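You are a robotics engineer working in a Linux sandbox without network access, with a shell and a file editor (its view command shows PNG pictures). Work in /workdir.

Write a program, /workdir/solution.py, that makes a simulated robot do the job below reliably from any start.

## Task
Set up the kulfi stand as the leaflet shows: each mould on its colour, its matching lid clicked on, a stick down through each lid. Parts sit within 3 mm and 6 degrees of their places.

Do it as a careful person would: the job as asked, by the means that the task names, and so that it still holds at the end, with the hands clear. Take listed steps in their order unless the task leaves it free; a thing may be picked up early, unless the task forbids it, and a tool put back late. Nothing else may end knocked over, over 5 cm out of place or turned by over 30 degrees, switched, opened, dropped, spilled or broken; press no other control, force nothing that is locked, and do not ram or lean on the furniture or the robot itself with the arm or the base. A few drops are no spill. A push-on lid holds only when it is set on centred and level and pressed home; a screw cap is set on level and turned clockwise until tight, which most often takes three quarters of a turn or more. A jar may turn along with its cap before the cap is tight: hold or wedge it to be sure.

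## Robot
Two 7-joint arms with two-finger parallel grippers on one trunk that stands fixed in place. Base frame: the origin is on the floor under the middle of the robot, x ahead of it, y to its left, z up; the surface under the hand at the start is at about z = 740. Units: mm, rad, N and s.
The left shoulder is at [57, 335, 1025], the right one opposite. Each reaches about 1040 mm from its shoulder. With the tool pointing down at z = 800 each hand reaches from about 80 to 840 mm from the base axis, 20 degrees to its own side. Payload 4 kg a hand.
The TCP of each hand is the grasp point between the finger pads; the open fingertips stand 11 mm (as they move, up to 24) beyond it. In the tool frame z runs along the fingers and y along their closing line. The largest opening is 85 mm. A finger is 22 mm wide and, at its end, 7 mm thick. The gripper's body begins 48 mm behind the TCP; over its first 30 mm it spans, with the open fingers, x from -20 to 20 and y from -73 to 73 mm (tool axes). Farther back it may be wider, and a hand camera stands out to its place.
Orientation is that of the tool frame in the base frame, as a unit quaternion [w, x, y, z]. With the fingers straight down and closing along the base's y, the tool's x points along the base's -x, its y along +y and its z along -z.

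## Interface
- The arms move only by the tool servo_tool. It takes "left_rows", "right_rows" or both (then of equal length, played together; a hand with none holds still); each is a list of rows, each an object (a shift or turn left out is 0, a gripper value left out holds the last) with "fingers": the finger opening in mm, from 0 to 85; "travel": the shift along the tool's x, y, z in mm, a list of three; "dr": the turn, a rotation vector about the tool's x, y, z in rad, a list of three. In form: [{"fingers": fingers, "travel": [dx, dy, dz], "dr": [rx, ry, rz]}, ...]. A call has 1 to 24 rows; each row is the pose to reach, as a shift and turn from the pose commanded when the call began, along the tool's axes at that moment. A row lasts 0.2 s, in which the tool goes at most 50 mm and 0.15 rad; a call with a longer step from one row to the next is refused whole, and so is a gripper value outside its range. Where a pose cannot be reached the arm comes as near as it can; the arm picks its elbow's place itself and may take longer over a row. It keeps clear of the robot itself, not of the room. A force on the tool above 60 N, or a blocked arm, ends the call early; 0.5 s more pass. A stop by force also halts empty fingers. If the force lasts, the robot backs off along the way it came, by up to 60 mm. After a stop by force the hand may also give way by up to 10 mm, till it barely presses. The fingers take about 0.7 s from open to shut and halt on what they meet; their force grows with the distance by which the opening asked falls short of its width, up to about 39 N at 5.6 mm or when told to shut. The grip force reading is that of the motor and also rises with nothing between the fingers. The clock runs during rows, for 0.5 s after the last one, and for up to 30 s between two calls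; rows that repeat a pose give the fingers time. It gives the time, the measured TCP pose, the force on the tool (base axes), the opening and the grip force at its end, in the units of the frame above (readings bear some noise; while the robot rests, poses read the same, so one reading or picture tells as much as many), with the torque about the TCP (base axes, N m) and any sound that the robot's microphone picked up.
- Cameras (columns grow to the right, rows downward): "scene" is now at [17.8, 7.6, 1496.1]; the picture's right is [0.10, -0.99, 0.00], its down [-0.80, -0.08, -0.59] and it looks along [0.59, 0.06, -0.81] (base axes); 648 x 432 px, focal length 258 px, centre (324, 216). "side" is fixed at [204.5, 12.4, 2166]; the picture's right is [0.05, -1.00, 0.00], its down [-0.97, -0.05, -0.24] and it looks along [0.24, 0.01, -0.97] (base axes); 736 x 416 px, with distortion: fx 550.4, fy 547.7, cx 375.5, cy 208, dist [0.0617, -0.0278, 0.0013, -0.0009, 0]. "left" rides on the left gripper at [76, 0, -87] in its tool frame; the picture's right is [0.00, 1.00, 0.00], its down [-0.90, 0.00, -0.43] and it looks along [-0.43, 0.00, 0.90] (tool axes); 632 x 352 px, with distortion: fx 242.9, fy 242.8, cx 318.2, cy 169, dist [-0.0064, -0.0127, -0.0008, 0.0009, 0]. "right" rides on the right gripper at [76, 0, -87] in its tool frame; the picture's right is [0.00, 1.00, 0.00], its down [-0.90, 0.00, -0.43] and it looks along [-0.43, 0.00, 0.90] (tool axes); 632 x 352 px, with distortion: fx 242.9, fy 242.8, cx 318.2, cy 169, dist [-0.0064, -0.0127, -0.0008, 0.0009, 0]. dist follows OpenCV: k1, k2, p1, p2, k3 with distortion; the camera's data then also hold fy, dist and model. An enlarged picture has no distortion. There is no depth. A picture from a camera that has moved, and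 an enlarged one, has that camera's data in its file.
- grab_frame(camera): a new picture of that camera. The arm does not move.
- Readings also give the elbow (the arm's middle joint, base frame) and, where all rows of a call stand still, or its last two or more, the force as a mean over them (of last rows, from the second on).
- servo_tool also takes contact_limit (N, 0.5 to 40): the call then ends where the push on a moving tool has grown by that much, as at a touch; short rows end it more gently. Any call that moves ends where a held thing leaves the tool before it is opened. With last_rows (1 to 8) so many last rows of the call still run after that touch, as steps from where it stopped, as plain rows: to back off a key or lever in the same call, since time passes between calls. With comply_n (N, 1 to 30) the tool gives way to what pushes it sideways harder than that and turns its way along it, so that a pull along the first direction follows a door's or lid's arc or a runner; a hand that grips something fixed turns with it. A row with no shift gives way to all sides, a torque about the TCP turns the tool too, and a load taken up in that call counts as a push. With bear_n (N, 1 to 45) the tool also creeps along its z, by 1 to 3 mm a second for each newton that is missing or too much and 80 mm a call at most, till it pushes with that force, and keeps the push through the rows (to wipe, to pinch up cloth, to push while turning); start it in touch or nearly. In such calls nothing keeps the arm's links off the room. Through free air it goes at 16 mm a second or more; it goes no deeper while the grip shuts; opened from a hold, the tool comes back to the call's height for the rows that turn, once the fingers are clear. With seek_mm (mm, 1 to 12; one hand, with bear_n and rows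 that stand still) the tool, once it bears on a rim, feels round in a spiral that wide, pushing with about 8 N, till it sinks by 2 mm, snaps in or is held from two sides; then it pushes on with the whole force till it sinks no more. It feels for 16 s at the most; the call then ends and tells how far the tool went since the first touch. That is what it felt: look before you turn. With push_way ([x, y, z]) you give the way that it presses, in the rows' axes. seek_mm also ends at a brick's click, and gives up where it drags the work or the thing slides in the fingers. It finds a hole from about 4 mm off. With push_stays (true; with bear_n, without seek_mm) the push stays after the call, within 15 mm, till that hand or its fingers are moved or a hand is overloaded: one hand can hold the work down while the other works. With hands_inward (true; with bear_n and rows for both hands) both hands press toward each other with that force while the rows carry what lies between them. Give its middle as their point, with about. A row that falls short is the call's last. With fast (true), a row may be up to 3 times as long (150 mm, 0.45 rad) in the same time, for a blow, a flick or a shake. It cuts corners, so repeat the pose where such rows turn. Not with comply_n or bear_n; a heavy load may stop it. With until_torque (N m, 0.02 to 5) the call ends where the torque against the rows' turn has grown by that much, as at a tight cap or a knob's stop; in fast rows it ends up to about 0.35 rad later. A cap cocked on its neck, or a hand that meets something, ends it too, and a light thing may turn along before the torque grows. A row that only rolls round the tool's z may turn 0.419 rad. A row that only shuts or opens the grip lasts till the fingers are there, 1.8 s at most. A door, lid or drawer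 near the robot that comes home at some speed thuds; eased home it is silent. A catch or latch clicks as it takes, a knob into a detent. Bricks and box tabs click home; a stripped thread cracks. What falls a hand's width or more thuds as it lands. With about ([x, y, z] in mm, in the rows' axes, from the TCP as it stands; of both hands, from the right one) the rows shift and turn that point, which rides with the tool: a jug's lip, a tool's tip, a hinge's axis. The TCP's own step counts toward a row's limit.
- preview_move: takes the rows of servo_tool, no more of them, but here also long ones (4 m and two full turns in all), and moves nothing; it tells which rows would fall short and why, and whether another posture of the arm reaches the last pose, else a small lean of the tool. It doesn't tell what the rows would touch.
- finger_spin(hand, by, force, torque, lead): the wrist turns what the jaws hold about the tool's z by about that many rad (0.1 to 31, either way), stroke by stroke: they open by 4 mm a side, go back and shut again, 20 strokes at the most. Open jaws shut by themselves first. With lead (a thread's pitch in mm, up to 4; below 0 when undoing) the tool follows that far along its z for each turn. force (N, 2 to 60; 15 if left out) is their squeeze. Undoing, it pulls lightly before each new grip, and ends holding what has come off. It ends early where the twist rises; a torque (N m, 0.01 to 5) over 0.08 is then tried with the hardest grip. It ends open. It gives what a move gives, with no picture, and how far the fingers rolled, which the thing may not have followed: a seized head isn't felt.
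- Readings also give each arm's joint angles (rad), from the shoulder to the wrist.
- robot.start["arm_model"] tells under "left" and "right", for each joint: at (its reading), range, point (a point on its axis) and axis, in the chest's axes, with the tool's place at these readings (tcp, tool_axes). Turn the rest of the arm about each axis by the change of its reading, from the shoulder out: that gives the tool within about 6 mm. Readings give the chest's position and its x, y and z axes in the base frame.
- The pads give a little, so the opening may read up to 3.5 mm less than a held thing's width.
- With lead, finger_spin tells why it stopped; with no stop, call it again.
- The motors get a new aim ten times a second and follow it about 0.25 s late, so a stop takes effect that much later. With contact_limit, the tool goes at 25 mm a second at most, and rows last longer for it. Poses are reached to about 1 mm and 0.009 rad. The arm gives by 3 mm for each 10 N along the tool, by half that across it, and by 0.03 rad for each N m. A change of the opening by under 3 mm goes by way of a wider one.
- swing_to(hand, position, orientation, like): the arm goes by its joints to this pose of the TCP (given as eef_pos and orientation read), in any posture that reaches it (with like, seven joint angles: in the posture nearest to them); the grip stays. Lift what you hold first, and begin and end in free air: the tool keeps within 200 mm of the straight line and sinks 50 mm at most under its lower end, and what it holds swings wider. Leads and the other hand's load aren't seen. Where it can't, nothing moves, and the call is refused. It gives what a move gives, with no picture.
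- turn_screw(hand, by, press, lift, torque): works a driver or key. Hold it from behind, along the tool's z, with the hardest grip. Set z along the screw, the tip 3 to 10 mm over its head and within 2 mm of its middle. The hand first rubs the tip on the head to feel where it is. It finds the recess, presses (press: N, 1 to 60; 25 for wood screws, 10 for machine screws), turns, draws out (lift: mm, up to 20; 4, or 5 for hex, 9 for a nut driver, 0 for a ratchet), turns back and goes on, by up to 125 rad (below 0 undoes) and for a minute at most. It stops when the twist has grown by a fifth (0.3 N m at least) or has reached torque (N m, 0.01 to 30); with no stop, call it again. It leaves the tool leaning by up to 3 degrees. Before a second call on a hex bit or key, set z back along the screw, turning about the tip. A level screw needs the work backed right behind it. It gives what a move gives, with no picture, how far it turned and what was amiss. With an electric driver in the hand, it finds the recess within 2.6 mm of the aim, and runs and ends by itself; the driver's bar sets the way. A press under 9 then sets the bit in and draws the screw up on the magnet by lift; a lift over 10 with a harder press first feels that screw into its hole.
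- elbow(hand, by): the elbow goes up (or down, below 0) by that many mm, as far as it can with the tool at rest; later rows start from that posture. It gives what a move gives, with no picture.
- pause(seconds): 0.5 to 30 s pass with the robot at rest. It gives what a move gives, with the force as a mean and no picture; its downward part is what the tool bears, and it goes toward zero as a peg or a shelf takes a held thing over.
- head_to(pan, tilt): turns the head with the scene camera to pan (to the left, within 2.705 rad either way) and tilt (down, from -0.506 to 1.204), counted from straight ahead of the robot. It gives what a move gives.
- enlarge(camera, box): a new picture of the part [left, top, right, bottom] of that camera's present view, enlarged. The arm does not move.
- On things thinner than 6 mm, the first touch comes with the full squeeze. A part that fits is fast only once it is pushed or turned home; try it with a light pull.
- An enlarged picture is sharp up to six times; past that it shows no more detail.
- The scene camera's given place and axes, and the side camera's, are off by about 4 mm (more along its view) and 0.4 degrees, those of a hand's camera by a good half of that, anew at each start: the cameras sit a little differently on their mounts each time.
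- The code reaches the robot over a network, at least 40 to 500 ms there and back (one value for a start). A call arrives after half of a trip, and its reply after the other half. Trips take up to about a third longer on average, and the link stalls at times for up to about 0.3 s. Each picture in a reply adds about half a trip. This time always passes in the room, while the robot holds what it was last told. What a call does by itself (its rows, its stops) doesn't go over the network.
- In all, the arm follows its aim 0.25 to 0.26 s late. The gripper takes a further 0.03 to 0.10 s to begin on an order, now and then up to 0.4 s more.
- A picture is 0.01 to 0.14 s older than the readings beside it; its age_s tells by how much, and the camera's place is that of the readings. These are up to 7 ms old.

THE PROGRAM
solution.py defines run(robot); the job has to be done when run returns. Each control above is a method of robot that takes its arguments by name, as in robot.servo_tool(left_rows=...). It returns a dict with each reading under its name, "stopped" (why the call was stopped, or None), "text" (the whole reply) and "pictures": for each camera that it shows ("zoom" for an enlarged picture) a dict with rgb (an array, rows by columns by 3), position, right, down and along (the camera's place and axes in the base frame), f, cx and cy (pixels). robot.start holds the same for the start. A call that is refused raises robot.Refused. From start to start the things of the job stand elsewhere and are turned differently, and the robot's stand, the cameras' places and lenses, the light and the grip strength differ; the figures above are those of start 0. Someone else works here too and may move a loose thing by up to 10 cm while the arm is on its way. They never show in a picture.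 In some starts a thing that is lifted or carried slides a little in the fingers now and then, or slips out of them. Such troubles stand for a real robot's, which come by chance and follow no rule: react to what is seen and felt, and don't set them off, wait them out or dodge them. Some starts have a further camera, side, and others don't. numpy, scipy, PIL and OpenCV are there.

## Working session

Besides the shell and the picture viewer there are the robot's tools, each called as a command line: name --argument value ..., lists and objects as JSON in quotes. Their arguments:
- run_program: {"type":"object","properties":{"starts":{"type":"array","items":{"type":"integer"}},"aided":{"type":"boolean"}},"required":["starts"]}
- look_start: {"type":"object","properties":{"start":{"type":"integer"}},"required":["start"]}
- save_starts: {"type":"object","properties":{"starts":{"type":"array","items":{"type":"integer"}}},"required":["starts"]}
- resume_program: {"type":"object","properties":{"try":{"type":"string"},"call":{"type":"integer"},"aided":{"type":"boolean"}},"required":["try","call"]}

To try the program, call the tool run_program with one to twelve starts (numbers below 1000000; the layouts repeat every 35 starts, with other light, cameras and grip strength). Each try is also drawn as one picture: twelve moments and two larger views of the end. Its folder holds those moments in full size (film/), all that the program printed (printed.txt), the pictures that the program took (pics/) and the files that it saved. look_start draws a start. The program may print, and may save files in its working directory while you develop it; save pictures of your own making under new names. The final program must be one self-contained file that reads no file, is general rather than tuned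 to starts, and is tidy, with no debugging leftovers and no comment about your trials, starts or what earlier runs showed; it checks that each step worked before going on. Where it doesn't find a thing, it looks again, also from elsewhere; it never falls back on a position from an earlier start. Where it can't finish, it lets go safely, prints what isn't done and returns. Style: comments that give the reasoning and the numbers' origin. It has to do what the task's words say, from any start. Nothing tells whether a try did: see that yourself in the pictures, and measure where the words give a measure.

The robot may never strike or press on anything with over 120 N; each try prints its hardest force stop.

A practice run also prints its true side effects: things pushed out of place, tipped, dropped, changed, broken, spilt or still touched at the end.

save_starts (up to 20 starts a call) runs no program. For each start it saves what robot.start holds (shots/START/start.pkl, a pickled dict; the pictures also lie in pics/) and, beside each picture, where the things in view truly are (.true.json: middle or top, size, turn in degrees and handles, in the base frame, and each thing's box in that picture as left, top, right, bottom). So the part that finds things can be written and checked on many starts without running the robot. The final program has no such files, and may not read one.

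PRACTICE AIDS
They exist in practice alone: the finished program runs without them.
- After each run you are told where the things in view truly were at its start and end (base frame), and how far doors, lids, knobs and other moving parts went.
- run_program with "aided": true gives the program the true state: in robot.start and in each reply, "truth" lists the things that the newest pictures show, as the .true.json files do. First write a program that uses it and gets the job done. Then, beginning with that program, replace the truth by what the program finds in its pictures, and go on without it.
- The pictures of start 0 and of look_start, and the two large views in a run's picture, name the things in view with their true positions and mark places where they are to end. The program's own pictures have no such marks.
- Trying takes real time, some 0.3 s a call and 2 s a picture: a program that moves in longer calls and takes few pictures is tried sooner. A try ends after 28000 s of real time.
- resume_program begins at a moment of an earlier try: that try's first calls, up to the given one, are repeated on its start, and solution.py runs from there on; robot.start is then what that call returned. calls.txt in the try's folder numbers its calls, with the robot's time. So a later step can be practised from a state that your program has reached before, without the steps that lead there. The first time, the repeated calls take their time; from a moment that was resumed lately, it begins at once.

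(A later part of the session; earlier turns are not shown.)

```bash
cd /workdir/dev; cat p5_plan.py
```

```text
# ---------------------------------------------------------------------------
# Choosing a grip
# ---------------------------------------------------------------------------

def sprinkle(blocks, spacing):
    """The corners of blocks, and points about `spacing` apart on their edges and diagonals."""
    points = []
    for block in blocks:
        t = np.linspace(0, 1, int(np.ptp(block, axis=0).max() / spacing) + 2)[:, None, None, None]
        points.append((block[:, None] * t + block[None] * (1 - t)).reshape(-1, 3))
    points = np.concatenate(points)
    return np.concatenate(blocks + [points[np.unique((points / spacing).round(), axis=0, return_index=True)[1]]])


@lru_cache(maxsize=None)
def bulk(shape):
    """Points all over a part. The holder's cover its holes too, which may have fallen over something."""
    if isinstance(shape, Holder):
        return lattice((-HOLDER_L, HOLDER_L), (-HOLDER_W, HOLDER_W), (-HOLDER_T, HOLDER_T), HOLDER_T)
    return sprinkle(shape.blocks, 6)


@lru_cache(maxsize=None)
def hand_points(narrow, wide):
    """Points of the fingers, and of the rest of the hand, as it opens from narrow to wide."""
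    fingers = [block for width in np.linspace(narrow, wide, 3) for block in finger_blocks(width)]
    return sprinkle(fingers, 4), sprinkle(link_blocks(narrow) + link_blocks(wide) + [PALM] + WRIST_BLOCKS, 12)


class Handling:
    """How a kind of part is gripped and set in. Every part is gripped across its z axis.

    width      between the fingers
    grip_at    height on the part of the point that is gripped
    depths     how far the fingertips may reach beyond that point, the best first
    shifts     how far that point may lie off the middle of the pads
    leans      angles (degrees) between part and fingers; above 0 its foot is toward the hand camera
    spins      number of turns about its axis that leave the part the same
    play       the gap on either side as the fingers come down
    sight      the hand camera's distance for a close look
    entry      the rise above its seat at which it is clear of the stand
    aside      how far from its seat it waits, so that the camera sees both
    proud      it has gone in when it stops at most this far above its seat"""
    shifts, spins = (0,), 36

    def __init__(self, play=8.0):
        self.opening, self.release = self.width + 2 * play, self.width + 2 * min(play, 5.0)
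        self.holds = sorted(self.ways_to_hold(), key=lambda hold: hold[0])

    def hold(self, lean, grip_at, shift, depth):
        """The part's pose in the tool's frame."""
        R = turn([0, np.radians(lean), 0]) @ pointing_down(0)
        return Pose(np.array([shift, 0, tip_depth(self.width) - depth]) - R @ (grip_at * UP), R)

    def ways_to_hold(self):
        """(cost, hold) for each."""
        for lean, (rank, depth), shift in itertools.product(self.leans, enumerate(self.depths), self.shifts):
            # Leaning away from the camera, a long part hides behind the fingers.
            cost = 0.04 * abs(lean) + 0.04 * max(0, -lean - 8) + 0.4 * rank + 0.05 * abs(shift)
            yield cost, self.hold(lean, self.grip_at, shift, depth)

    def twins(self, pose):
        """Poses in which the part is just as it is in this one, besides those spun about its axis."""
        return [pose]


class HolderHandling(Handling):
    width, grip_at, depths, leans = 2 * HOLDER_W, 0.0, (2.2, 1.0), (0, 5, -5, 15, -15, 25, -25)
    shifts, spins = (0, 30, -30, 62, -62, 95, -95), 2
    sight, entry, aside, proud = 300.0, PIN_TOP - POST_H + 4, 85.0, 3.0


class MouldHandling(Handling):
    """By the straight band at its mouth: the cone below would squeeze out of the fingers."""
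    width, grip_at, depths = 2 * MOULD_R, (MOULD_CONE_H + MOULD_H) / 2, (14, 9, 4)
    leans = (*range(-30, 66, 5), 80, 95, 110, 125, 140, 180)
    sight, entry, aside, proud = 215.0, POST_H + 2 * HOLDER_T + 6, 0.0, 2.5


class ConeHandling(MouldHandling):
    """For a mould that lies with its mouth too near to something. The pads' upper edges bear on the cone."""
    depths, leans = (9, 4), (60, 75, 90, 105, 120)

    def __init__(self, grip_at):
        self.grip_at, self.width = grip_at, 2 * (MOULD_FOOT_R + np.tan(MOULD_SLOPE) * (grip_at + 11))
        super().__init__(play=4.0)


class LidHandling(Handling):
    width, grip_at, depths = 2 * LID_R, LID_H / 2, (4.2, 3, 1.5, 0, -1.5)
    leans, shifts = (*range(-36, 37, 4), 45, 54, -45, -126, -135, -144, 135, 180), (0, 5, -5)
    sight, entry, aside, proud = 175.0, MOULD_H - LID_SEAT + 4, 52.0, 5.0


class CollarHandling(LidHandling):
    """For a lid with no room round its rim."""
    width, grip_at, depths = 2 * COLLAR_R, (LID_H + COLLAR_TOP) / 2, (3, 1)
    leans, shifts = range(-36, 37, 12), (0, 7, -7)


class StickHandling(Handling):
    width, grip_at, depths, leans = 2 * STICK_R, STICK_LENGTH - 17, (13,), range(-12, 37, 4)
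    sight, entry, aside, proud = 210.0, LID_SEAT + COLLAR_TOP - STICK_SEAT + 12, 70.0, 10.0

    def ways_to_hold(self):
        yield from super().ways_to_hold()
        # Of leaning fingers only the lowest corner gets down to a stick that lies on the table.
        for lean, grip_at, above in itertools.product((35, 40, 45, 50, 55, 60, 90), (124, 108, 68), (1.7, 6)):
            shift, depth = above * np.cos(np.radians(lean)) - 11, above * np.sin(np.radians(lean))
            cost = 2 + 0.04 * abs(lean - 45) + 0.02 * (124 - grip_at) - 0.1 * above
            yield cost, self.hold(lean, grip_at, shift, depth)

    def twins(self, pose):
        return [pose, tipped(pose, Stick.middle, np.pi * pose.R[:, 0])]


# The first is the one that sets a part in; the others are makeshifts to get it out of a tight spot.
HANDLINGS = {Holder: [HolderHandling(), HolderHandling(3.5)],
             Mould: [MouldHandling(), MouldHandling(3.5), ConeHandling(45), ConeHandling(28), ConeHandling(12)],
             Lid: [LidHandling(), CollarHandling(), LidHandling(3.5)],
             Stick: [StickHandling(), StickHandling(3.0)]}


def handling_of(part):
    return HANDLINGS[type(part.shape)][0]


def best_tool_pose(arm, handling, hold, pose, rise, opening, relief, like=None, spare=True):
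    """Of the tool poses that have the held part at this pose, the one with the most room.

    It must be in reach there and `rise` mm higher. A plan keeps something to `spare`, since the part
    will sit a little otherwise in the fingers. Gives (cost, tool pose); (inf, None) if there is none."""
    spun = pose.R @ turn(np.arange(handling.spins)[:, None] * TAU / handling.spins * UP)
    tool = hold.inverse()
    R, p = spun @ tool.R, pose.p + spun @ tool.p
    # Fingers that close on a slope sweep sideways as they come down.
    usable = (R[:, 2, 2] < -0.35) & (abs(R[:, 2, 1]) < 0.6)
    usable &= arm.reaches(p, R, spare) & arm.reaches(p + rise * UP, R, spare)
    if not usable.any():
        return np.inf, None
    R, p = R[usable], p[usable]
    fingers, body = (points @ R.transpose(0, 2, 1) + p[:, None] for points in hand_points(handling.width, opening))

    def room(points, margin):
        return (points[..., 2] - relief.under(points, margin)).min(1)

    stretch, _, _, roll = arm.posture(p, R)
    cost = (0.01 * np.maximum(stretch - 650, 0) + 0.3 * (roll / np.pi - 1) ** 2 + 5 * abs(R[:, 2, 1])
            + sum(1.0 * (room(fingers, margin) < 1.2) for margin in (4, 8, 14))
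            + sum(0.7 * (room(body, margin) < 10) for margin in (16, 30)))
    if like is not None:
        cost += 0.25 * np.arccos(np.clip((np.einsum("ij,nij->n", like, R) - 1) / 2, -1, 1))
    cramped = (room(fingers, 2) < 1.2) | (room(body, 8) < 6)
    cost[cramped] += np.inf if spare else 3
    cost[(room(fingers, 0) < -1) | (room(body, 4) < 3)] = np.inf
    k = cost.argmin()
    return (cost[k], Pose(p[k], R[k])) if np.isfinite(cost[k]) else (np.inf, None)


class Grip:
    """An arm's hold on a part: `hold` is the part's pose in the tool's frame, `pick` the tool's pose
    as it grips. The part goes to its seat, or to the `wayside` pose on the table to be gripped anew."""

    def __init__(self, arm, part, handling, hold, pick, cost):
        self.arm, self.part, self.handling, self.hold, self.pick = arm, part, handling, hold, pick
        self.cost, self.wayside, self.troubles = cost, None, 0


def relief_for(scene, part):
    """What the hand must keep off with this part in its seat. The fingers pass close by a lid's own mould."""
    return scene.relief([part, part.base] if part in scene.lids else [part])


def rise_to_free(part, pose, relief):
    """How far a part has to rise to be out of whatever it stands in."""
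    return max(15.0, relief.lift(pose(bulk(part.shape)), 2) + 8)


def grips_on(scene, arms, part, pose, handling, present=None, bound=lambda: np.inf):
    """The grips that can take a part from this pose, as long as they may cost less than bound().

    present: the arm that is over the part already, and is therefore preferred as it stands."""
    at_home = np.linalg.norm(pose.p - scene.home(part).p) < 15
    relief = relief_for(scene, part) if at_home else scene.relief([part])
    rise = rise_to_free(part, pose, relief)
    for own_cost, hold in handling.holds:
        if own_cost >= bound():
            return
        for arm, twin in itertools.product(arms, handling.twins(pose)):
            cost, pick = best_tool_pose(arm, handling, hold, twin, rise + 10, handling.opening, relief,
                                        arm.aim.R if arm is present else None, handling is handling_of(part))
            if pick:
                yield Grip(arm, part, handling, hold, pick, own_cost + cost + 1.5 * (present not in (None, arm)))


def plan_direct(scene, arms, part, pose, present=None):
    """The best grip that both takes the part from this pose and sets it in its seat, or None."""
    handling, relief, best = handling_of(part), relief_for(scene, part), None
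    for grip in grips_on(scene, arms, part, pose, handling, present, lambda: best.cost if best else np.inf):
        grip.cost += best_tool_pose(grip.arm, handling, grip.hold, scene.home(part), handling.entry + 8,
                                    handling.release, relief)[0]
        if grip.cost < (best.cost if best else np.inf):
            best = grip
    return best


def free_spots(relief, near):
    """A few places on bare table, well within its edges and the arms' reach, the roomiest first."""
    spots = lattice((390, 720), (-450, 450), (0, 0), 30)
    room = relief.elbow_room(spots)
    cost = 0.08 * np.linalg.norm((spots - near)[:, :2], axis=1) - np.minimum(room, 130)
    chosen = []
    for k in np.argsort(cost):
        if len(chosen) < 5 and all(np.linalg.norm(spots[k] - spot) > 130 for spot, _ in chosen):
            chosen.append((spots[k], room[k]))
    return chosen


def plan_detour(scene, arms, grips, onward=True):
    """Picks one of these grips on a part, and a pose on the table in which it can put the part down.

    onward: a direct grip must be possible from there. Gives the grip, or None."""
    part, handling = grips[0].part, grips[0].handling
    relief, size = scene.relief([part]), np.linalg.norm(part.shape.body - part.shape.middle, axis=1).max()
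    for spot, room in free_spots(relief, part.middle):
        options = []
        for rest in scene.rests(part, TABLE, 12):
            pose = rest.shifted(spot - rest(part.shape.middle) * [1, 1, 0])
            topples = part in scene.sticks and pose.axis[2] > 0.1
            crowded = room < size + 10 and relief.lift(pose(bulk(part.shape)), 14) > 4
            if crowded or (topples and onward):
                continue
            costs = [grip.cost + best_tool_pose(grip.arm, handling, grip.hold, pose, 45, handling.release, relief,
                                                spare=onward)[0] for grip in grips]
            if np.isfinite(min(costs)):
                awkward = 2 * (pose.tilt > 0) + 8 * topples * pose.axis[2]
                options.append((min(costs) + awkward, grips[np.argmin(costs)], pose))
        plans = []
        for cost, grip, pose in sorted(options, key=lambda option: option[0]):
            after = plan_direct(scene, arms, part, pose) if onward else grip
            if after:
                plans.append((cost + after.cost, grip, pose))
            if len(plans) == 4:
                break
        if plans:
            _, grip, pose = min(plans, key=lambda plan: plan[0])
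            grip.wayside = pose
            return grip
    return None


def plan_grip(scene, arms, part, present=None):
    """A grip that takes the part to its seat or, failing that, to a better place to start from. Or None."""
    grip = plan_direct(scene, arms, part, part.pose, present)
    if grip:
        return grip
    for handling in HANDLINGS[type(part.shape)]:
        # The cheapest grip for each arm and lean; the others differ only in where the pads touch.
        varied = {}
        for grip in sorted(grips_on(scene, arms, part, part.pose, handling, present), key=lambda grip: grip.cost):
            varied.setdefault((grip.arm, *grip.hold.axis.round(2)), grip)
        grip = varied and plan_detour(scene, arms, list(varied.values())[:14])
        if grip:
            return grip
    return None
```

```bash
cd /workdir/dev; cat p6_job.py | head -330
```

```text
# ---------------------------------------------------------------------------
# Moving about
# ---------------------------------------------------------------------------

CARRY_OVER = TABLE + BOARD_T + MOULD_H + 15   # clears a mould wherever someone may have put it
SIDES = (1.4, 4.8)   # rolls of the last joint from which a hand camera looks left and right


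class Mover:
    def __init__(self, robot):
        self.rig, self.scene = Rig(robot), Scene()
        self.arms = list(self.rig.arms.values())
        self.held = None   # the Grip on the part that is in a hand

    def points_of(self, arm, opening=None):
        """Points of the hand and of what it holds, in the tool's frame."""
        widths = sorted(round(width) for width in (arm.width, opening or arm.width))
        points = list(hand_points(*widths))
        if self.held and self.held.arm is arm:
            points.append(self.held.hold(bulk(self.held.part.shape)))
        return np.concatenate(points)

    def obstacles(self):
        return self.scene.relief([self.held.part] if self.held else [])

    def clear_of_things(self, arm, pose, opening=None, gap=8):
        """The pose, raised until hand and load are above everything, and leaned into reach."""
        points, relief = self.points_of(arm, opening), self.obstacles()
        for _ in range(4):
            pose = arm.within_reach(pose)
            pose = pose.raised(max(0.0, relief.lift(pose(points), gap) + gap))
        return pose

    def travel(self, arm, goal, opening=None):
        """Up as far as things call for, across, and straight down."""
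        points, relief, start = self.points_of(arm, opening), self.obstacles(), arm.aim
        far = (np.linalg.norm((goal.p - start.p)[:2]) > 100
               or np.linalg.norm(rotvec_of(start.R.T @ goal.R)) > 0.6)
        # Fast moves cut corners and lag, so long ones get more room.
        margin, gap, floor = (24, 18, CARRY_OVER) if far else (6, 3, TABLE)
        height = 0.0
        for _ in range(4):
            up, over = (arm.within_reach(end.raised(height - end.p[2])) if height > end.p[2] + 0.5 else end
                        for end in (start, goal))
            for pose in [up] + arm.path(up, over, 15):
                short = max(relief.lift(pose(points), margin) + gap, floor - pose(points)[:, 2].min())
                if short > 0:
                    height = max(height, pose.p[2] + short + 1)
        if up is not start:
            arm.go(up)
        arm.go(over, fingers=opening)
        if over is not goal:
            arm.go(goal, step=30)

    def park(self, arm):
        if not arm.is_at(arm.rest):
            self.travel(arm, arm.rest)
            if abs(arm.reading("joint angles")[2]) > 1.5:   # the shoulder has flipped over its top
                arm.take_rest_posture()

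    def give_way_to(self, arm):
        """Only one arm is over the table at a time."""
        for other in self.arms:
            if other is not arm:
                self.park(other)

    def face(self, arm, point, R, distance):
        """Brings the hand camera this far from a point, looking straight at it, with about these tool axes."""
        opening = None if self.held and self.held.arm is arm else 85
        ahead = self.rig.mounts[arm.name](distance * UP)
        for _ in range(3):
            pose = arm.within_reach(Pose(point - R @ ahead, R))
            R = pose.R
        self.give_way_to(arm)
        self.travel(arm, self.clear_of_things(arm, pose, opening, 14), opening)

    def face_from(self, arm, point, roll, distance, lean=0.0):
        """As face(), with the last joint at about this roll, and the fingers leaning away from the robot."""
        outward = unit((point - arm.shoulder) * [1, 1, 0])
        R = turn(lean * np.cross(outward, UP)) @ pointing_down(np.arctan2(outward[1], outward[0]) + roll)
        self.face(arm, point, R, distance)

    def nearest_arm(self, point):
        return min(self.arms, key=lambda arm: np.linalg.norm(point - arm.shoulder))


# ---------------------------------------------------------------------------
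# Looking
# ---------------------------------------------------------------------------

class Observer(Mover):
    def shoot(self, camera, around=None):
        view = self.rig.shoot(camera, around)
        for board in self.scene.boards:
            for block in board.blocks():
                view.paint(view.wooden, block, 1, 2.0)
        return view

    def overview(self):
        """The scene camera's whole picture and three enlarged parts, with the arms out of the way."""
        for arm in self.arms:
            self.park(arm)
        views = [self.shoot("scene")]
        if views[0].camera.table is None:
            views[0].learn_table()
        return views + [self.shoot("scene", box((580,), (y - 340, y + 340), (TABLE,))) for y in (-300, 0, 300)]

    def look_from_both_sides(self, spot, distance, radius, arm=None):
        """Two close-ups of what is within the radius of a spot, some 50 degrees apart."""
        arm, views = arm or self.nearest_arm(spot), []
        roll = arm.posture(arm.aim.p, arm.aim.R)[3]
        for side in sorted(SIDES, key=lambda side: abs(side - roll)):
            self.face_from(arm, spot, side, distance)
            views.append(self.shoot(arm.name, lathe((-25, radius), (25, radius), n=12, at=spot)))
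        if views[0].camera.table is None:
            views[0].learn_table()
        return views

    def survey(self, views=None):
        """Finds all that is loose and rests plainly; the scene camera is too far away to judge the rest."""
        scene = self.scene
        loose = [thing for thing in scene.things if not thing.done and not thing.clicked
                 and scene.rests_plainly(thing) and not (self.held and thing is self.held.part)]
        for thing in scene.survey(views or self.overview(), loose):
            if thing in scene.parts and thing.pose:
                thing.lose()

    def search(self, thing):
        """Looks with a hand camera: where the thing seems to be, where it went astray, and then all over."""
        scene, radius, visited = self.scene, 190, []
        spots = [thing.pose and thing.middle, thing.astray, scene.stand.pose and scene.stand.middle]
        sweep = [[x, y, 0] for k, y in enumerate((-480, -160, 160, 480)) for x in (400, 700)[::(-1) ** k]]
        for spot in [np.array([*spot[:2], TABLE + 40]) for spot in spots + sweep if spot is not None]:
            if any(np.linalg.norm(spot - other) < 60 for other in visited):
                continue
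            visited.append(spot)
            spot[:2] = np.clip(spot[:2], (330, -560), (780, 560))   # where the hands get to
            views = self.look_from_both_sides(spot, 330, radius)
            if thing in scene.parts:
                pose = scene.locate_freely(thing, views, spot, radius)
            else:
                pose = scene.locate(thing, views, [other for other in scene.things if other.pose and other is not thing])
            if pose:
                thing.pose, thing.astray = pose, None
                if thing in scene.sticks and scene.rests_plainly(thing):
                    thing.pose = scene.grounded(thing, pose)
                return
        thing.misses += 1
        raise Trouble(f"the {thing.name} is not to be seen")

    def calibrate(self, arm):
        """A camera's mounting error turns with the hand and the stand doesn't: opposite views part the two.
        Near and far views part the error's shift from its turn."""
        scene, camera, views = self.scene, self.rig.cameras[arm.name], []
        stations = [(SIDES[0], 290, 0), (SIDES[0], 165, 0), (np.pi, 280, 0.45), (SIDES[1], 165, 0), (SIDES[1], 290, 0)]
        for station in stations[::arm.side]:
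            self.face_from(arm, scene.stand.pose.p, *station)
            views.append(self.shoot(arm.name, scene.stand.pose(lathe((0, 165), n=16))))
        views[0].learn_table()
        camera.error = np.zeros(6)
        found = scene.measure(scene.stand, scene.stand.pose, views, (9, 6, 4, 2, 1, 1), FLAT,
                              calibrate=(camera, (3, 3, 3, 0.006, 0.006, 0.006)))   # as the cameras are specified
        if found.support < 0.75:
            raise Trouble(f"the {arm.name} camera does not see the stand where it was")
        camera.error = found.error
        return found.pose

    def prepare(self):
        """Finds the things and learns the cameras' errors from the stand."""
        scene = self.scene
        views = self.overview()
        self.survey(views)
        for thing in [scene.stand] + scene.boards:
            if not thing.pose and not thing.misses:
                self.search(thing)
        if not scene.stand.pose:
            self.search(scene.stand)
        scene.stand.pose = first = self.calibrate(self.arms[1])
        second = self.calibrate(self.arms[0])
        scene.stand.pose = level((first.p + second.p) / 2, first.yaw + wrap(second.yaw - first.yaw) / 2)
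        # The stand's place is now known better than the scene camera's own.
        camera = self.rig.cameras["scene"]
        camera.error = scene.measure(scene.stand, scene.stand.pose, views[1:], Scene.FROM_AFAR,
                                     (0.3, 0.3, 0.01, 1e-4, 1e-4, 0.002),
                                     calibrate=(camera, (4, 4, 6, 0.007, 0.007, 0.007))).error
        self.survey(views)

    def close_up(self, arm, points, margin=12):
        return self.shoot(arm.name, np.r_[points - margin, points + margin])

    def look_closely(self, arm, part, sure):
        """Measures a loose part, and what is near it, from the hand that is over it.

        sure: a search has just found it, which counts for more than one poor picture."""
        scene = self.scene
        wide = self.shoot(arm.name)
        found = scene.measure_closely(part, [self.close_up(arm, part.body)])
        if found.good():
            part.pose = found.pose
        elif not sure:
            part.lose()
            raise Trouble(f"the {part.name} is not where it was")
        for other in scene.moulds + scene.lids:
            if (other is not part and other.pose and scene.rests_plainly(other)
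                    and np.linalg.norm(other.middle - part.middle) < 130):
                found = scene.find_near(other, other.pose, [wide])
                if found.good():
                    other.pose = found.pose
        if part.tries <= 2 and scene.shows_stranger(wide, part.middle):
            raise Trouble(f"something new has come near the {part.name}")

    def last_look(self, arm, part, sure):
        """Just before the fingers come down: is it still there? Gives how far it is from where it was seen."""
        found = self.scene.measure(part, part.pose, [self.close_up(arm, part.body)], Scene.FINE,
                                   (2, 2, 0.3, 0.01, 0.01, 0.01))
        if found.good():
            return (found.pose(part.shape.middle) - part.middle) * [1, 1, 0]
        if found.seen >= 20 and not sure:
            part.lose()
            raise Trouble(f"the {part.name} has been moved")
        return np.zeros(3)

    def follow_load(self):
        """Notes where the held part is now, or that the fingers have shut on nothing."""
        if self.held:
            arm, part = self.held.arm, self.held.part
            part.pose = arm.pose * self.held.hold
            if arm.width < 2.4:   # a stick, less what the pads give
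                part.lose()
                self.held = None

    def measure_load(self):
        """The fingers centre a part between them; in their plane it may slide and pivot."""
        grip = self.held
        arm, part = grip.arm, grip.part
        self.follow_load()
        if not self.held:
            raise Trouble(f"the {part.name} has slipped out")
        pads = arm.pose * Pose((tip_depth(arm.width) - 8) * UP)
        guesses = [tipped(part.pose, part.pose.inverse()(pads.p), pivot * pads.R[:, 1])
                   for pivot in (0, 0.12, -0.12, 0.24, -0.24, 0.38, -0.38)]
        sweep = np.concatenate([guess(part.shape.body) for guess in guesses])
        views = [self.close_up(arm, sweep)]
        if part in self.scene.sticks:   # one camera can't tell whether its tip has slid or swung
            views.append(self.shoot("scene", sweep))
        loose_camera = (self.rig.cameras["scene"], (1.2, 1.2, 1.2, 1e-4, 1e-4, 1e-4))   # what calibration leaves
        while views:
            fits = []
            for guess in guesses:
                fits.append(self.scene.measure(part, guess, views, Scene.FROM_NEAR,
                                               (2.5, 1, 2.5 * len(views), 0.02, 0.12, 0.02), pads, loose_camera))
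                if fits[0].good() and fits[0].support > 0.85:
                    break
            found = max(fits, key=lambda f: f.support ** 2 * f.seen * (1 + f.fill))
            if found.good():
                part.pose, grip.hold = found.pose, arm.pose.inverse() * found.pose
                return
            views.pop()
        raise Trouble(f"the {part.name} does not sit in the fingers as it did")

    def measure_stand(self, views):
        """The stand's pose as these pictures have it. The calibration knows better, unless two agree that it has moved."""
        scene = self.scene
        found = scene.measure(scene.stand, scene.stand.pose, views, (6,) + Scene.FINE, (3, 3, 0.02, 1e-4, 1e-4, 0.015))
        if found.seen < 20:
            return scene.stand.pose
        if not found.good():
            raise Trouble("the stand is not where it was")
        ends = box((-SEATS[0], SEATS[0]), (0,), (0,))
        if len(views) > 1 and found.seen >= 100 and abs(found.pose(ends) - scene.stand.pose(ends)).max() > 1.5:
            scene.move_stand(found.pose)
        return found.pose

    def seat_marks(self, part):
        """Points round what shows where the part goes: the mouth that takes it, or the stripes near by."""
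        scene = self.scene
        if part in scene.lids + scene.sticks:
            return part.base.pose(circle(LID_R + 2, MOULD_H if part in scene.lids else LID_H, n=16))
        stripes = [x for x in SEATS if part is scene.holder or abs(x - part.seat.p[0]) < 70]
        return scene.stand.pose(box(np.add.outer(stripes, (-STRIPE_W, STRIPE_W)).ravel(), (-STRIPE_L, STRIPE_L), (0,)))

    def measure_seat(self, arm, part):
        """The pose that the part is to get: by the stand, or by the mouth of the part that takes it."""
        scene, base = self.scene, part.base
        view = self.close_up(arm, self.seat_marks(part))
        if part not in scene.lids + scene.sticks:
            seen = self.measure_stand([view]) * part.seat
            off = seen.p - scene.home(part).p
            # Under the holder little of the stripes shows: a small difference is mostly the picture's.
            return seen if part is scene.holder or np.linalg.norm(off) > 2.5 else seen.shifted(-2 / 3 * off)
        found = scene.measure(base, base.pose, [view], Scene.FINE, (3, 3, 0.3, 0.015, 0.015, 0.1))
        if not found.good():
            raise Trouble(f"the {base.name} is not where it was")
        base.pose, home = found.pose, scene.home(part)
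        return home.shifted((base.pose((MOULD_H if part in scene.lids else LID_H) * UP) - home.p) * [1, 1, 0])

    def check(self, part, arm=None):
        """Looks whether a part sits in its place: at a glance from the arm that let it go, in doubt from two sides."""
        scene = self.scene
        home = scene.home(part)
        top = home(part.shape.body).mean(0)
        if arm:
            self.face(arm, top, arm.aim.R, handling_of(part).sight + 25)
            view = self.close_up(arm, home(part.shape.body))
            # From above, the height of a stick's top is uncertain by some 3 mm; the last inspection sees to that.
            part.done = scene.remeasure(part, [view]) and scene.is_home(part, 5 if part in scene.sticks else WELL_MM)
        if not part.done:
            views = self.look_from_both_sides(top, 250, 150 if part is scene.holder else 110, arm)
            self.measure_stand(views)
            if not scene.remeasure(part, views) and not part.clicked:
                part.lose()
                raise Trouble(f"the {part.name} is not in its seat")
            part.done = scene.is_home(part, WELL_MM if part.tries < 3 and part not in scene.sticks else OFF_MM)

    def inspect(self):
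        """Looks over the whole set, since later steps may have upset earlier ones."""
        scene = self.scene
        views = self.look_from_both_sides(scene.stand.pose(LID_SEAT * UP), 300, 140)
        self.measure_stand(views)
        for part in scene.parts:
            if scene.remeasure(part, views):
                part.done = scene.is_home(part)
            elif part in scene.sticks:
                part.done = False
                self.check(part)


# ---------------------------------------------------------------------------
```

```bash
cd /workdir/dev; sed -n 331,620p p6_job.py; cat p9_dev.py
```

```text
# The job
# ---------------------------------------------------------------------------

PRESS_N = 19.0      # a lid clicks at 10 to 13 N; the fingers begin to slide on it at 24 N
TRIES = 9           # for each part
# Shifts (x, y in mm, turn in rad) for further goes at a seat: one step of the arm's aim each way.
NUDGES = [(0, 0, 0), (0, 0, 0), (1, 0, 0), (-1, 0, 0), (0, 1, 0), (0, -1, 0), (0, 0, AIM_RAD), (0, 0, -AIM_RAD)]


class Job(Observer):
    # -- Picking up ----------------------------------------------------------

    def study(self, part, sure):
        """Looks at a part from near by, and plans the grip on what is seen."""
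        sight, seen_by = handling_of(part).sight, None
        for _ in range(3):
            grip = plan_grip(self.scene, self.arms, part, seen_by)
            if seen_by and not grip:
                break
            if grip and grip.arm is seen_by:
                return grip
            seen_by = grip.arm if grip else self.nearest_arm(part.middle)
            if grip:
                self.face(seen_by, part.middle, grip.pick.R, sight)
            else:
                self.face_from(seen_by, part.middle, np.pi, sight)
            self.look_closely(seen_by, part, sure)
        raise Trouble(f"there is no way to grip the {part.name}")

    def take(self, grip, sure):
        """Comes straight down round a part and shuts the fingers on it."""
        arm, part, handling = grip.arm, grip.part, grip.handling
        points = np.concatenate(hand_points(handling.width, handling.opening))
        above = max(10.0, self.scene.relief().lift(grip.pick(points), 8) + 6)
        self.travel(arm, arm.within_reach(grip.pick.raised(above + 8)), handling.opening)
        arm.go(grip.pick.raised(above))
        pick = grip.pick.shifted(self.last_look(arm, part, sure))
        arm.settle(pick.raised(above), np.zeros(3))
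        # A lying stick leaves the fingertips no room to spare, so they feel for what it lies on.
        feel = 3.0 if part in self.scene.sticks and abs(part.pose.axis[2]) < 0.5 else 0.0
        if arm.sink(pick.p[2] - feel):
            if arm.pose.p[2] > pick.p[2] + 2.5:
                part.lose()
                raise Trouble(f"the fingers met something on their way to the {part.name}")
            if not feel:
                arm.go(arm.aim.raised(2))
        grip.hold = grip.hold.shifted((pick.p - arm.pose.p) @ pick.R * [1, 0, 1])
        arm.grip(0)
        if abs(arm.width - handling.width) > min(4.5, 0.6 * handling.width):   # the pads give by up to 3.5 mm
            arm.grip(min(85, max(handling.opening, arm.width + 10)))
            arm.go(arm.aim.raised(above), step=12)
            part.lose()
            raise Trouble(f"the fingers closed badly on the {part.name}")
        self.held, part.socket = grip, None
        self.follow_load()

    def fetch(self, part, sure):
        grip = self.study(part, sure)
        self.take(grip, sure)
        grip.arm.go(grip.arm.aim.raised(rise_to_free(part, part.pose, self.obstacles())), step=10)

    # -- Setting down --------------------------------------------------------

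    def tool_for(self, pose, rise, relief):
        """The tool pose that has the held part at this pose."""
        grip = self.held
        _, tool = best_tool_pose(grip.arm, grip.handling, grip.hold, pose, rise, grip.handling.release, relief,
                                 grip.arm.aim.R, spare=False)
        if not tool:
            grip.troubles = 2
            raise Trouble(f"the {grip.part.name} cannot be set down as it is held")
        return tool

    def vantage(self, goal):
        """Where to wait beside the goal: the camera is to see the seat, and the part with little behind it."""
        grip, relief = self.held, self.obstacles()
        arm, part, handling = grip.arm, grip.part, grip.handling
        marks = self.seat_marks(part)

        def cost(pose):
            frame, load = self.rig.frame_at(arm, pose), pose * grip.hold
            frame.screen([load(part.shape.body)] + [pose(block) for block in screening_blocks(arm.width)], marks, 3)
            hidden = 1 - frame.sees(marks).mean()
            frame.screens = []
            behind = load.p + np.arange(0, 130, 10)[:, None] * unit(load.p - frame.eye)
            return 5 * hidden + (relief.under(behind, 24) - TABLE).mean() / 100 + pose.p[2] / 100

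        return min((self.clear_of_things(arm, goal.raised(handling.entry + 8).shifted(shift))
                    for shift in circle(handling.aside, 0, n=12 if handling.aside else 1)), key=cost)

    def line_up(self):
        """Measures part and seat from one place, so that the errors of arm and camera cancel.
        Gives the tool pose that has the part in its seat."""
        arm, part, rise = self.held.arm, self.held.part, self.held.handling.entry + 3
        self.give_way_to(arm)
        self.travel(arm, self.vantage(self.tool_for(self.scene.home(part), rise, relief_for(self.scene, part))))
        self.measure_load()
        return self.tool_for(self.measure_seat(arm, part), rise, relief_for(self.scene, part))

    def press_home(self, goal):
        """Draws the mould to the middle of its seat by the lid, and presses that on, about 2 N at a time,
        until one step past its click. The arm gives sideways under the load and would tip the mould,
        so the aim steers against that."""
        arm, lid, hold = self.held.arm, self.held.part, self.held.hold
        goal = goal.shifted((self.scene.home(lid).p - goal(hold.p)) * [1, 1, 0])
        arm.settle(goal, hold.p)
        start = arm.aim
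        for _ in range(14):
            clicked = lid.clicked
            drift = whole((arm.pose.p - goal.p) * [1, 1, 0], AIM_MM).clip(-1, 1)
            stop = arm.play([arm.aim.shifted(-drift - 1.5 * UP)] * 2)
            lid.clicked = "snap" in self.rig.heard or "click" in self.rig.heard
            if stop or clicked or arm.force[2] > PRESS_N:
                break
        arm.play([start.raised(-1.5)] * 2)
        return lid.clicked

    def deliver(self):
        """Sets the held part in its seat and lets go."""
        scene, grip = self.scene, self.held
        arm, part, handling = grip.arm, grip.part, grip.handling
        for x, y, spin in NUDGES:
            goal = self.line_up()
            # What one picture leaves open about a stick's tip lies along the camera's line of sight.
            nudge = pointing_down(lean_and_heading(goal.R)[1]) @ [x * (2.5 if part in scene.sticks else 1), y, 0]
            goal = Pose(goal.p + nudge, turn(spin * UP) @ goal.R)
            above = goal.raised(handling.entry)
            self.travel(arm, above.raised(6))
            arm.go(above)
            arm.settle(above, grip.hold.p)
            self.rig.heard = ""
            arm.sink(goal.p[2] - (12 if part in scene.sticks else 3))
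            if arm.pose.p[2] - goal.p[2] < handling.proud and (part not in scene.lids or self.press_home(goal)):
                return self.let_go()
            arm.go(arm.aim.raised(above.p[2] + 4 - arm.aim.p[2]), step=8)
        grip.troubles = 2
        raise Trouble(f"the {part.name} does not go into its seat")

    def lay_aside(self):
        """Puts the held part down on the table."""
        grip = self.held
        arm, goal = grip.arm, self.tool_for(grip.wayside, 40, self.obstacles())
        self.give_way_to(arm)
        self.travel(arm, goal.raised(40))
        arm.sink(goal.p[2] - 6)
        self.let_go()
        grip.part.astray = grip.part.middle   # it may yet roll or topple

    def let_go(self):
        arm, part, handling = self.held.arm, self.held.part, self.held.handling
        part.pose, self.held = arm.pose * self.held.hold, None
        arm.grip(handling.release)
        fingers, _ = hand_points(handling.width, handling.release)
        arm.go(arm.aim.raised(max(10.0, part.body[:, 2].max() + 6 - arm.pose(fingers)[:, 2].min())), step=12)

    def recentre(self, part):
        """Slides a part that is down in its seat to the middle of it. Gives the arm, if one had to."""
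        if self.scene.is_home(part, WELL_MM):
            return None
        grip = self.study(part, True)
        self.take(grip, True)
        try:
            grip.arm.settle(grip.arm.pose.shifted(-self.scene.offset(part) * [1, 1, 0]), np.zeros(3))
        finally:
            self.let_go()
        return grip.arm

    # -- The order of things -------------------------------------------------

    def next_part(self):
        """The easiest of the parts that the leaflet's order allows; None when there is none left to try."""
        scene = self.scene
        if self.held:
            return self.held.part if self.held.part.tries < TRIES + 3 else None
        todo = next((todo for todo in ([part for part in step if not part.done] for step in scene.steps) if todo), [])

        def difficulty(part):
            if not part.pose or part.astray is not None:
                return 40 * part.misses - 20   # it could be in the way anywhere
            grip = plan_direct(scene, self.arms, part, part.pose)
            # A lying part takes a leaning hand, which has most room while the stand is still empty.
            return part.tries + (grip.cost if grip else 9) - 7 * (part.pose.tilt > np.pi / 4)

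        return min((part for part in todo if part.tries < TRIES and part.misses < 2), key=difficulty, default=None)

    def attend_to(self, part):
        """Takes a part one stage on: to the table to be gripped anew, or to its seat."""
        scene = self.scene
        if not self.held:
            sure = not part.pose or part.astray is not None
            if sure:
                self.search(part)
            if part.clicked or (part not in scene.lids and scene.is_home(part, 5) and abs(scene.offset(part)[2]) < 2.5):
                return self.check(part, None if part in scene.sticks else self.recentre(part))
            self.fetch(part, sure)
        grip = self.held
        if grip.troubles >= 2:
            grip.troubles = 0
            if not plan_detour(scene, self.arms, [grip]):
                plan_detour(scene, self.arms, [grip], onward=False)
        if grip.wayside:
            return self.lay_aside()
        self.deliver()
        self.check(part, grip.arm)

    def steady(self):
        """After a trouble: lets things come to rest, and takes stock of the arms and the load."""
        self.rig.call("pause", seconds=1.0)
        for arm in self.arms:
            if not arm.is_at(arm.aim):
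                arm.aim = arm.pose
        if self.held and self.held.part.clicked:
            self.let_go()   # lifting it would pull its mould out
        self.follow_load()

    def work(self):
        """Each round begins with a fresh look at the table if the last one met with trouble."""
        for arm in self.arms:
            arm.take_rest_posture()
        self.rig.call("head_to", pan=0.0, tilt=0.9)
        prepared, inspections, troubles, troubled = False, 0, 0, False
        while troubles < (30 if prepared else 4):
            try:
                if troubled:
                    self.steady()
                    if prepared:
                        self.survey()
                    troubled = False
                if not prepared:
                    self.prepare()
                    prepared = True
                part = self.next_part()
                if part:
                    part.tries += 1
                    self.attend_to(part)
                    continue
                if self.held or self.undone() or inspections == 3:
                    return
                inspections += 1
                self.inspect()
                if not self.undone():
                    return
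            except Trouble as trouble:
                report(trouble)
                troubles, troubled = troubles + 1, True
                if self.held:
                    self.held.troubles += 1

    def undone(self):
        return [part.name for part in self.scene.parts if not part.done]

    def finish(self):
        """Puts down whatever is still held, and takes the hands away."""
        for attempt in range(5):
            try:
                self.steady()
                if self.held and attempt < 3 and plan_detour(self.scene, self.arms, [self.held], onward=False):
                    self.lay_aside()
                elif self.held:
                    self.held.arm.sink(TABLE)
                    self.let_go()
                for arm in self.arms:
                    self.park(arm)
                return
            except Trouble as trouble:
                report(trouble)


def report(trouble):
    text = str(trouble)
    print(f"{text[0].upper()}{text[1:]}.")


def run(robot):
    job = Job(robot)
    try:
        job.work()
    except Trouble as trouble:
        report(trouble)
    finally:
        job.finish()
    print(f"Not done: {', '.join(job.undone())}." if job.undone() else "The kulfi stand is set up.")


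# ======================= DEV ONLY =======================
import pickle, traceback, time
CHAOS = '@CHAOS@'
np.set_printoptions(precision=1, suppress=True, linewidth=200)
_LOG = open('log.txt', 'w'); _J = []; _SHOTS = []; _N = [0]
def _log(*a): print('[%d t%.0f]' % (_N[0], _J[0].rig.last.get('time_s', 0)), *a, file=_LOG, flush=True)
def _wrap(cls, name, after):
    f = getattr(cls, name)
    def g(self, *a, **k):
        r = f(self, *a, **k); after(self, r, *a, **k); return r
    setattr(cls, name, g)
def _true(name, p):
    T = _J[0].rig.last.get('truth') or []
    T = T.get('things', []) if isinstance(T, dict) else T
    key = 'bamboo' if 'stick' in name else name.split()[0] + (' kulfi' if 'mould' in name else ' mould lid') if ' ' in name else name
    T = [t for t in T if key in t['name']]
    return min(T, key=lambda t: np.linalg.norm(np.array(t['centre']) - p)) if T else None
def _centre(part, pose): return pose(10.5 * UP if isinstance(part.shape, Lid) else part.shape.middle)
def _err(part, pose=None):
    pose = pose or part.pose
    t = pose and _true(part.name, _centre(part, pose))
    return ' ERR %s tilt %s' % (_centre(part, pose) - t['centre'], t['tilt']) if t else ''
def _called(self, r, control, **k):
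    _N[0] += 1
    if r.get('heard') or (r.get('stopped') and 'as much as' not in r['stopped']): _log('  !!', control, r.get('stopped'), r.get('heard'), self.arms['left'].pose.p, self.arms['right'].pose.p)
_wrap(Rig, 'call', _called)
def _played(self, r, poses, *a, **k):
    if len(poses) == 2 and not k and abs(poses[0].p - poses[1].p).max() == 0 and self.force[2] > 2.5: _log('   press', self.pose.p, 'aim', self.aim.p, 'F', self.force)
    elif not r and not k and np.linalg.norm(self.pose.p - poses[-1].p) > 7: _log('   short', self.pose.p - poses[-1].p, np.degrees(rotvec_of(self.pose.R @ poses[-1].R.T)), 'rows', len(poses), 'post %.0f %.2f %.2f %.2f' % self.posture(self.pose.p, self.pose.R), self.reading('joint angles'))
_wrap(Arm, 'play', _played)
def _shot(self, v, name, around=None):
    v.n = _N[0]; v.name = name; v.fits = []; v.truth = self.last.get('truth')
    v.tool = self.arms[name].pose if name in self.arms else None
    _SHOTS.append(dict(n=v.n, name=name, hidden=cv2.imencode('.png', v.hidden)[1], fits=v.fits, table=v.camera.table, error=v.camera.error, truth=v.truth, tool=v.tool and (v.tool.p, v.tool.R), width=v.tool and self.arms[name].width,
        scene=[t.pose and (t.pose.p, t.pose.R) for t in _J[0].scene.things]))
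_wrap(Rig, 'shoot', _shot)
def _measured(self, r, thing, guess, views, *a, **k):
    for v in views: v.fits.append((thing.name, guess.p, guess.R, r.pose.p, r.pose.R, r.support, r.fill, v.camera.error.copy()))
    if views[0].name != 'scene':
        m = thing.shape.middle
        _log('    fit', views[0].n, thing.name, r.pose(m), 'd', r.pose(m) - guess(m), 'tilt %.1f sup %.2f fill %.2f n %d' % (np.degrees(r.pose.tilt), r.support, r.fill, r.seen))
_wrap(Scene, 'measure', _measured)
_wrap(Arm, 'sink', lambda self, r, z, **k: _log('  sink to %.1f at %.1f touched %s' % (z, self.pose.p[2], r), 'F', self.force))
_wrap(Arm, 'grip', lambda self, r, o: _log('  grip', o, '->', self.width, 'F', self.force))
_wrap(Arm, 'settle', lambda self, r, goal, point: _log('  settle err', self.pose(point) - goal(point), np.degrees(rotvec_of(self.pose.R @ goal.R.T))))
def _lean(h): return np.degrees(np.arctan2(-h.axis[0], -h.axis[2]))
_wrap(Job, 'press_home', lambda self, r, goal: _log('  pressed', r, self.held.arm.pose.p - goal.p, self.held.arm.force))
_wrap(Job, 'calibrate', lambda self, r, arm: _log('CALIB', arm.name, r.p, '%.2f' % np.degrees(r.yaw), self.rig.cameras[arm.name].error * [1, 1, 1, 57.3, 57.3, 57.3]))
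_wrap(Job, 'look_closely', lambda self, r, arm, part, sure: _log('  seen', part.name, part.middle, 'tilt %.0f' % np.degrees(part.pose.tilt), _err(part)))
_wrap(Job, 'search', lambda self, r, part: _log('FOUND', part.name, part.middle, 'tilt %.0f' % np.degrees(part.pose.tilt), _err(part)))
_wrap(Job, 'last_look', lambda self, r, *a: _log('  last look', r))
_wrap(Job, 'fetch', lambda self, r, part, sure: _log('FETCHED', part.name, self.held.arm.name, 'lean %.0f cost %.1f' % (_lean(self.held.hold), self.held.cost), self.held.hold(self.held.handling.grip_at * UP), 'wayside %s tilt %.0f' % (self.held.wayside.p, np.degrees(self.held.wayside.tilt)) if self.held.wayside else ''))
_wrap(Job, 'measure_load', lambda self, r: _log('  in hand', self.held.hold(self.held.handling.grip_at * UP), 'lean %.1f %.1f' % (_lean(self.held.hold), np.degrees(np.arcsin(-self.held.hold.axis[1]))), _err(self.held.part)))
_wrap(Scene, 'remeasure', lambda self, r, part, views: _log('JUDGED', len(views), part.name, r, self.offset(part), 'tilt %.1f' % np.degrees(part.pose.tilt), _err(part)))
_wrap(Scene, 'move_stand', lambda self, r, pose: _log('STAND MOVED', pose.p, '%.2f' % np.degrees(pose.yaw)))
_wrap(Scene, 'survey', lambda self, r, views, things: _log('SURVEY', views[0].n, 'missing', [t.name for t in r], [(t.name[:9], *t.middle.round().astype(int).tolist(), round(np.degrees(t.pose.tilt))) for t in things if t.pose and t not in r and t.socket is None]))
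_print = print
def print(*a, **k):
    _print(*a, **k)
    if 'file' not in k: _log('PRINT', *a)
_init = Job.__init__
def _i(self, robot):
    _J.append(self); _init(self, robot)
    self.rng = np.random.default_rng(int(abs(self.arms[0].pose.p[0] * 10 + self.arms[1].pose.p[1] * 1000))); self.dropped = set()
Job.__init__ = _i
# practice drops: CHAOS = "stick:0.5,lid:0.3"
_play = Arm.play
def _chaos(self, poses, fingers=None, **k):
    J = _J[0]; g = J.held
    if g and g.arm is self and not k and len(poses) >= 7 and np.linalg.norm((poses[-1].p - self.aim.p)[:2]) > 60 and g.part.name not in J.dropped:
        J.dropped.add(g.part.name)
        odds = dict(c.split(':') for c in CHAOS.split(',') if ':' in c)
        if J.rng.random() < float(odds.get(type(g.part.shape).__name__.lower(), 0)):
            n = J.rng.integers(1, min(len(poses), 22) - 1); rows = []
            for i, pose in enumerate(poses[:n + 2]):
                step = self.aim.inverse() * pose
                rows.append({"travel": step.p.tolist(), "dr": rotvec_of(step.R).tolist(), "fingers": 0.0 if i < n else min(85, g.handling.width + 14)})
            J.rig.call("servo_tool", **{f"{self.name}_rows": rows + rows[-1:] * 2}); self.aim = poses[n + 1]
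            _log('CHAOS drop', g.part.name, self.pose.p); self.grip(0)
            return 'chaos: the held thing left the tool'
    return _play(self, poses, fingers, **k)
Arm.play = _chaos
_run = run
def run(robot):
    t0 = time.time()
    try: _run(robot)
    finally:
        _print('calls', _N[0], 'pics', len(_SHOTS), 'real %.0f cpu %.0f' % (time.time() - t0, time.process_time()))
        pickle.dump(_SHOTS, open('fits.pkl', 'wb'))
```

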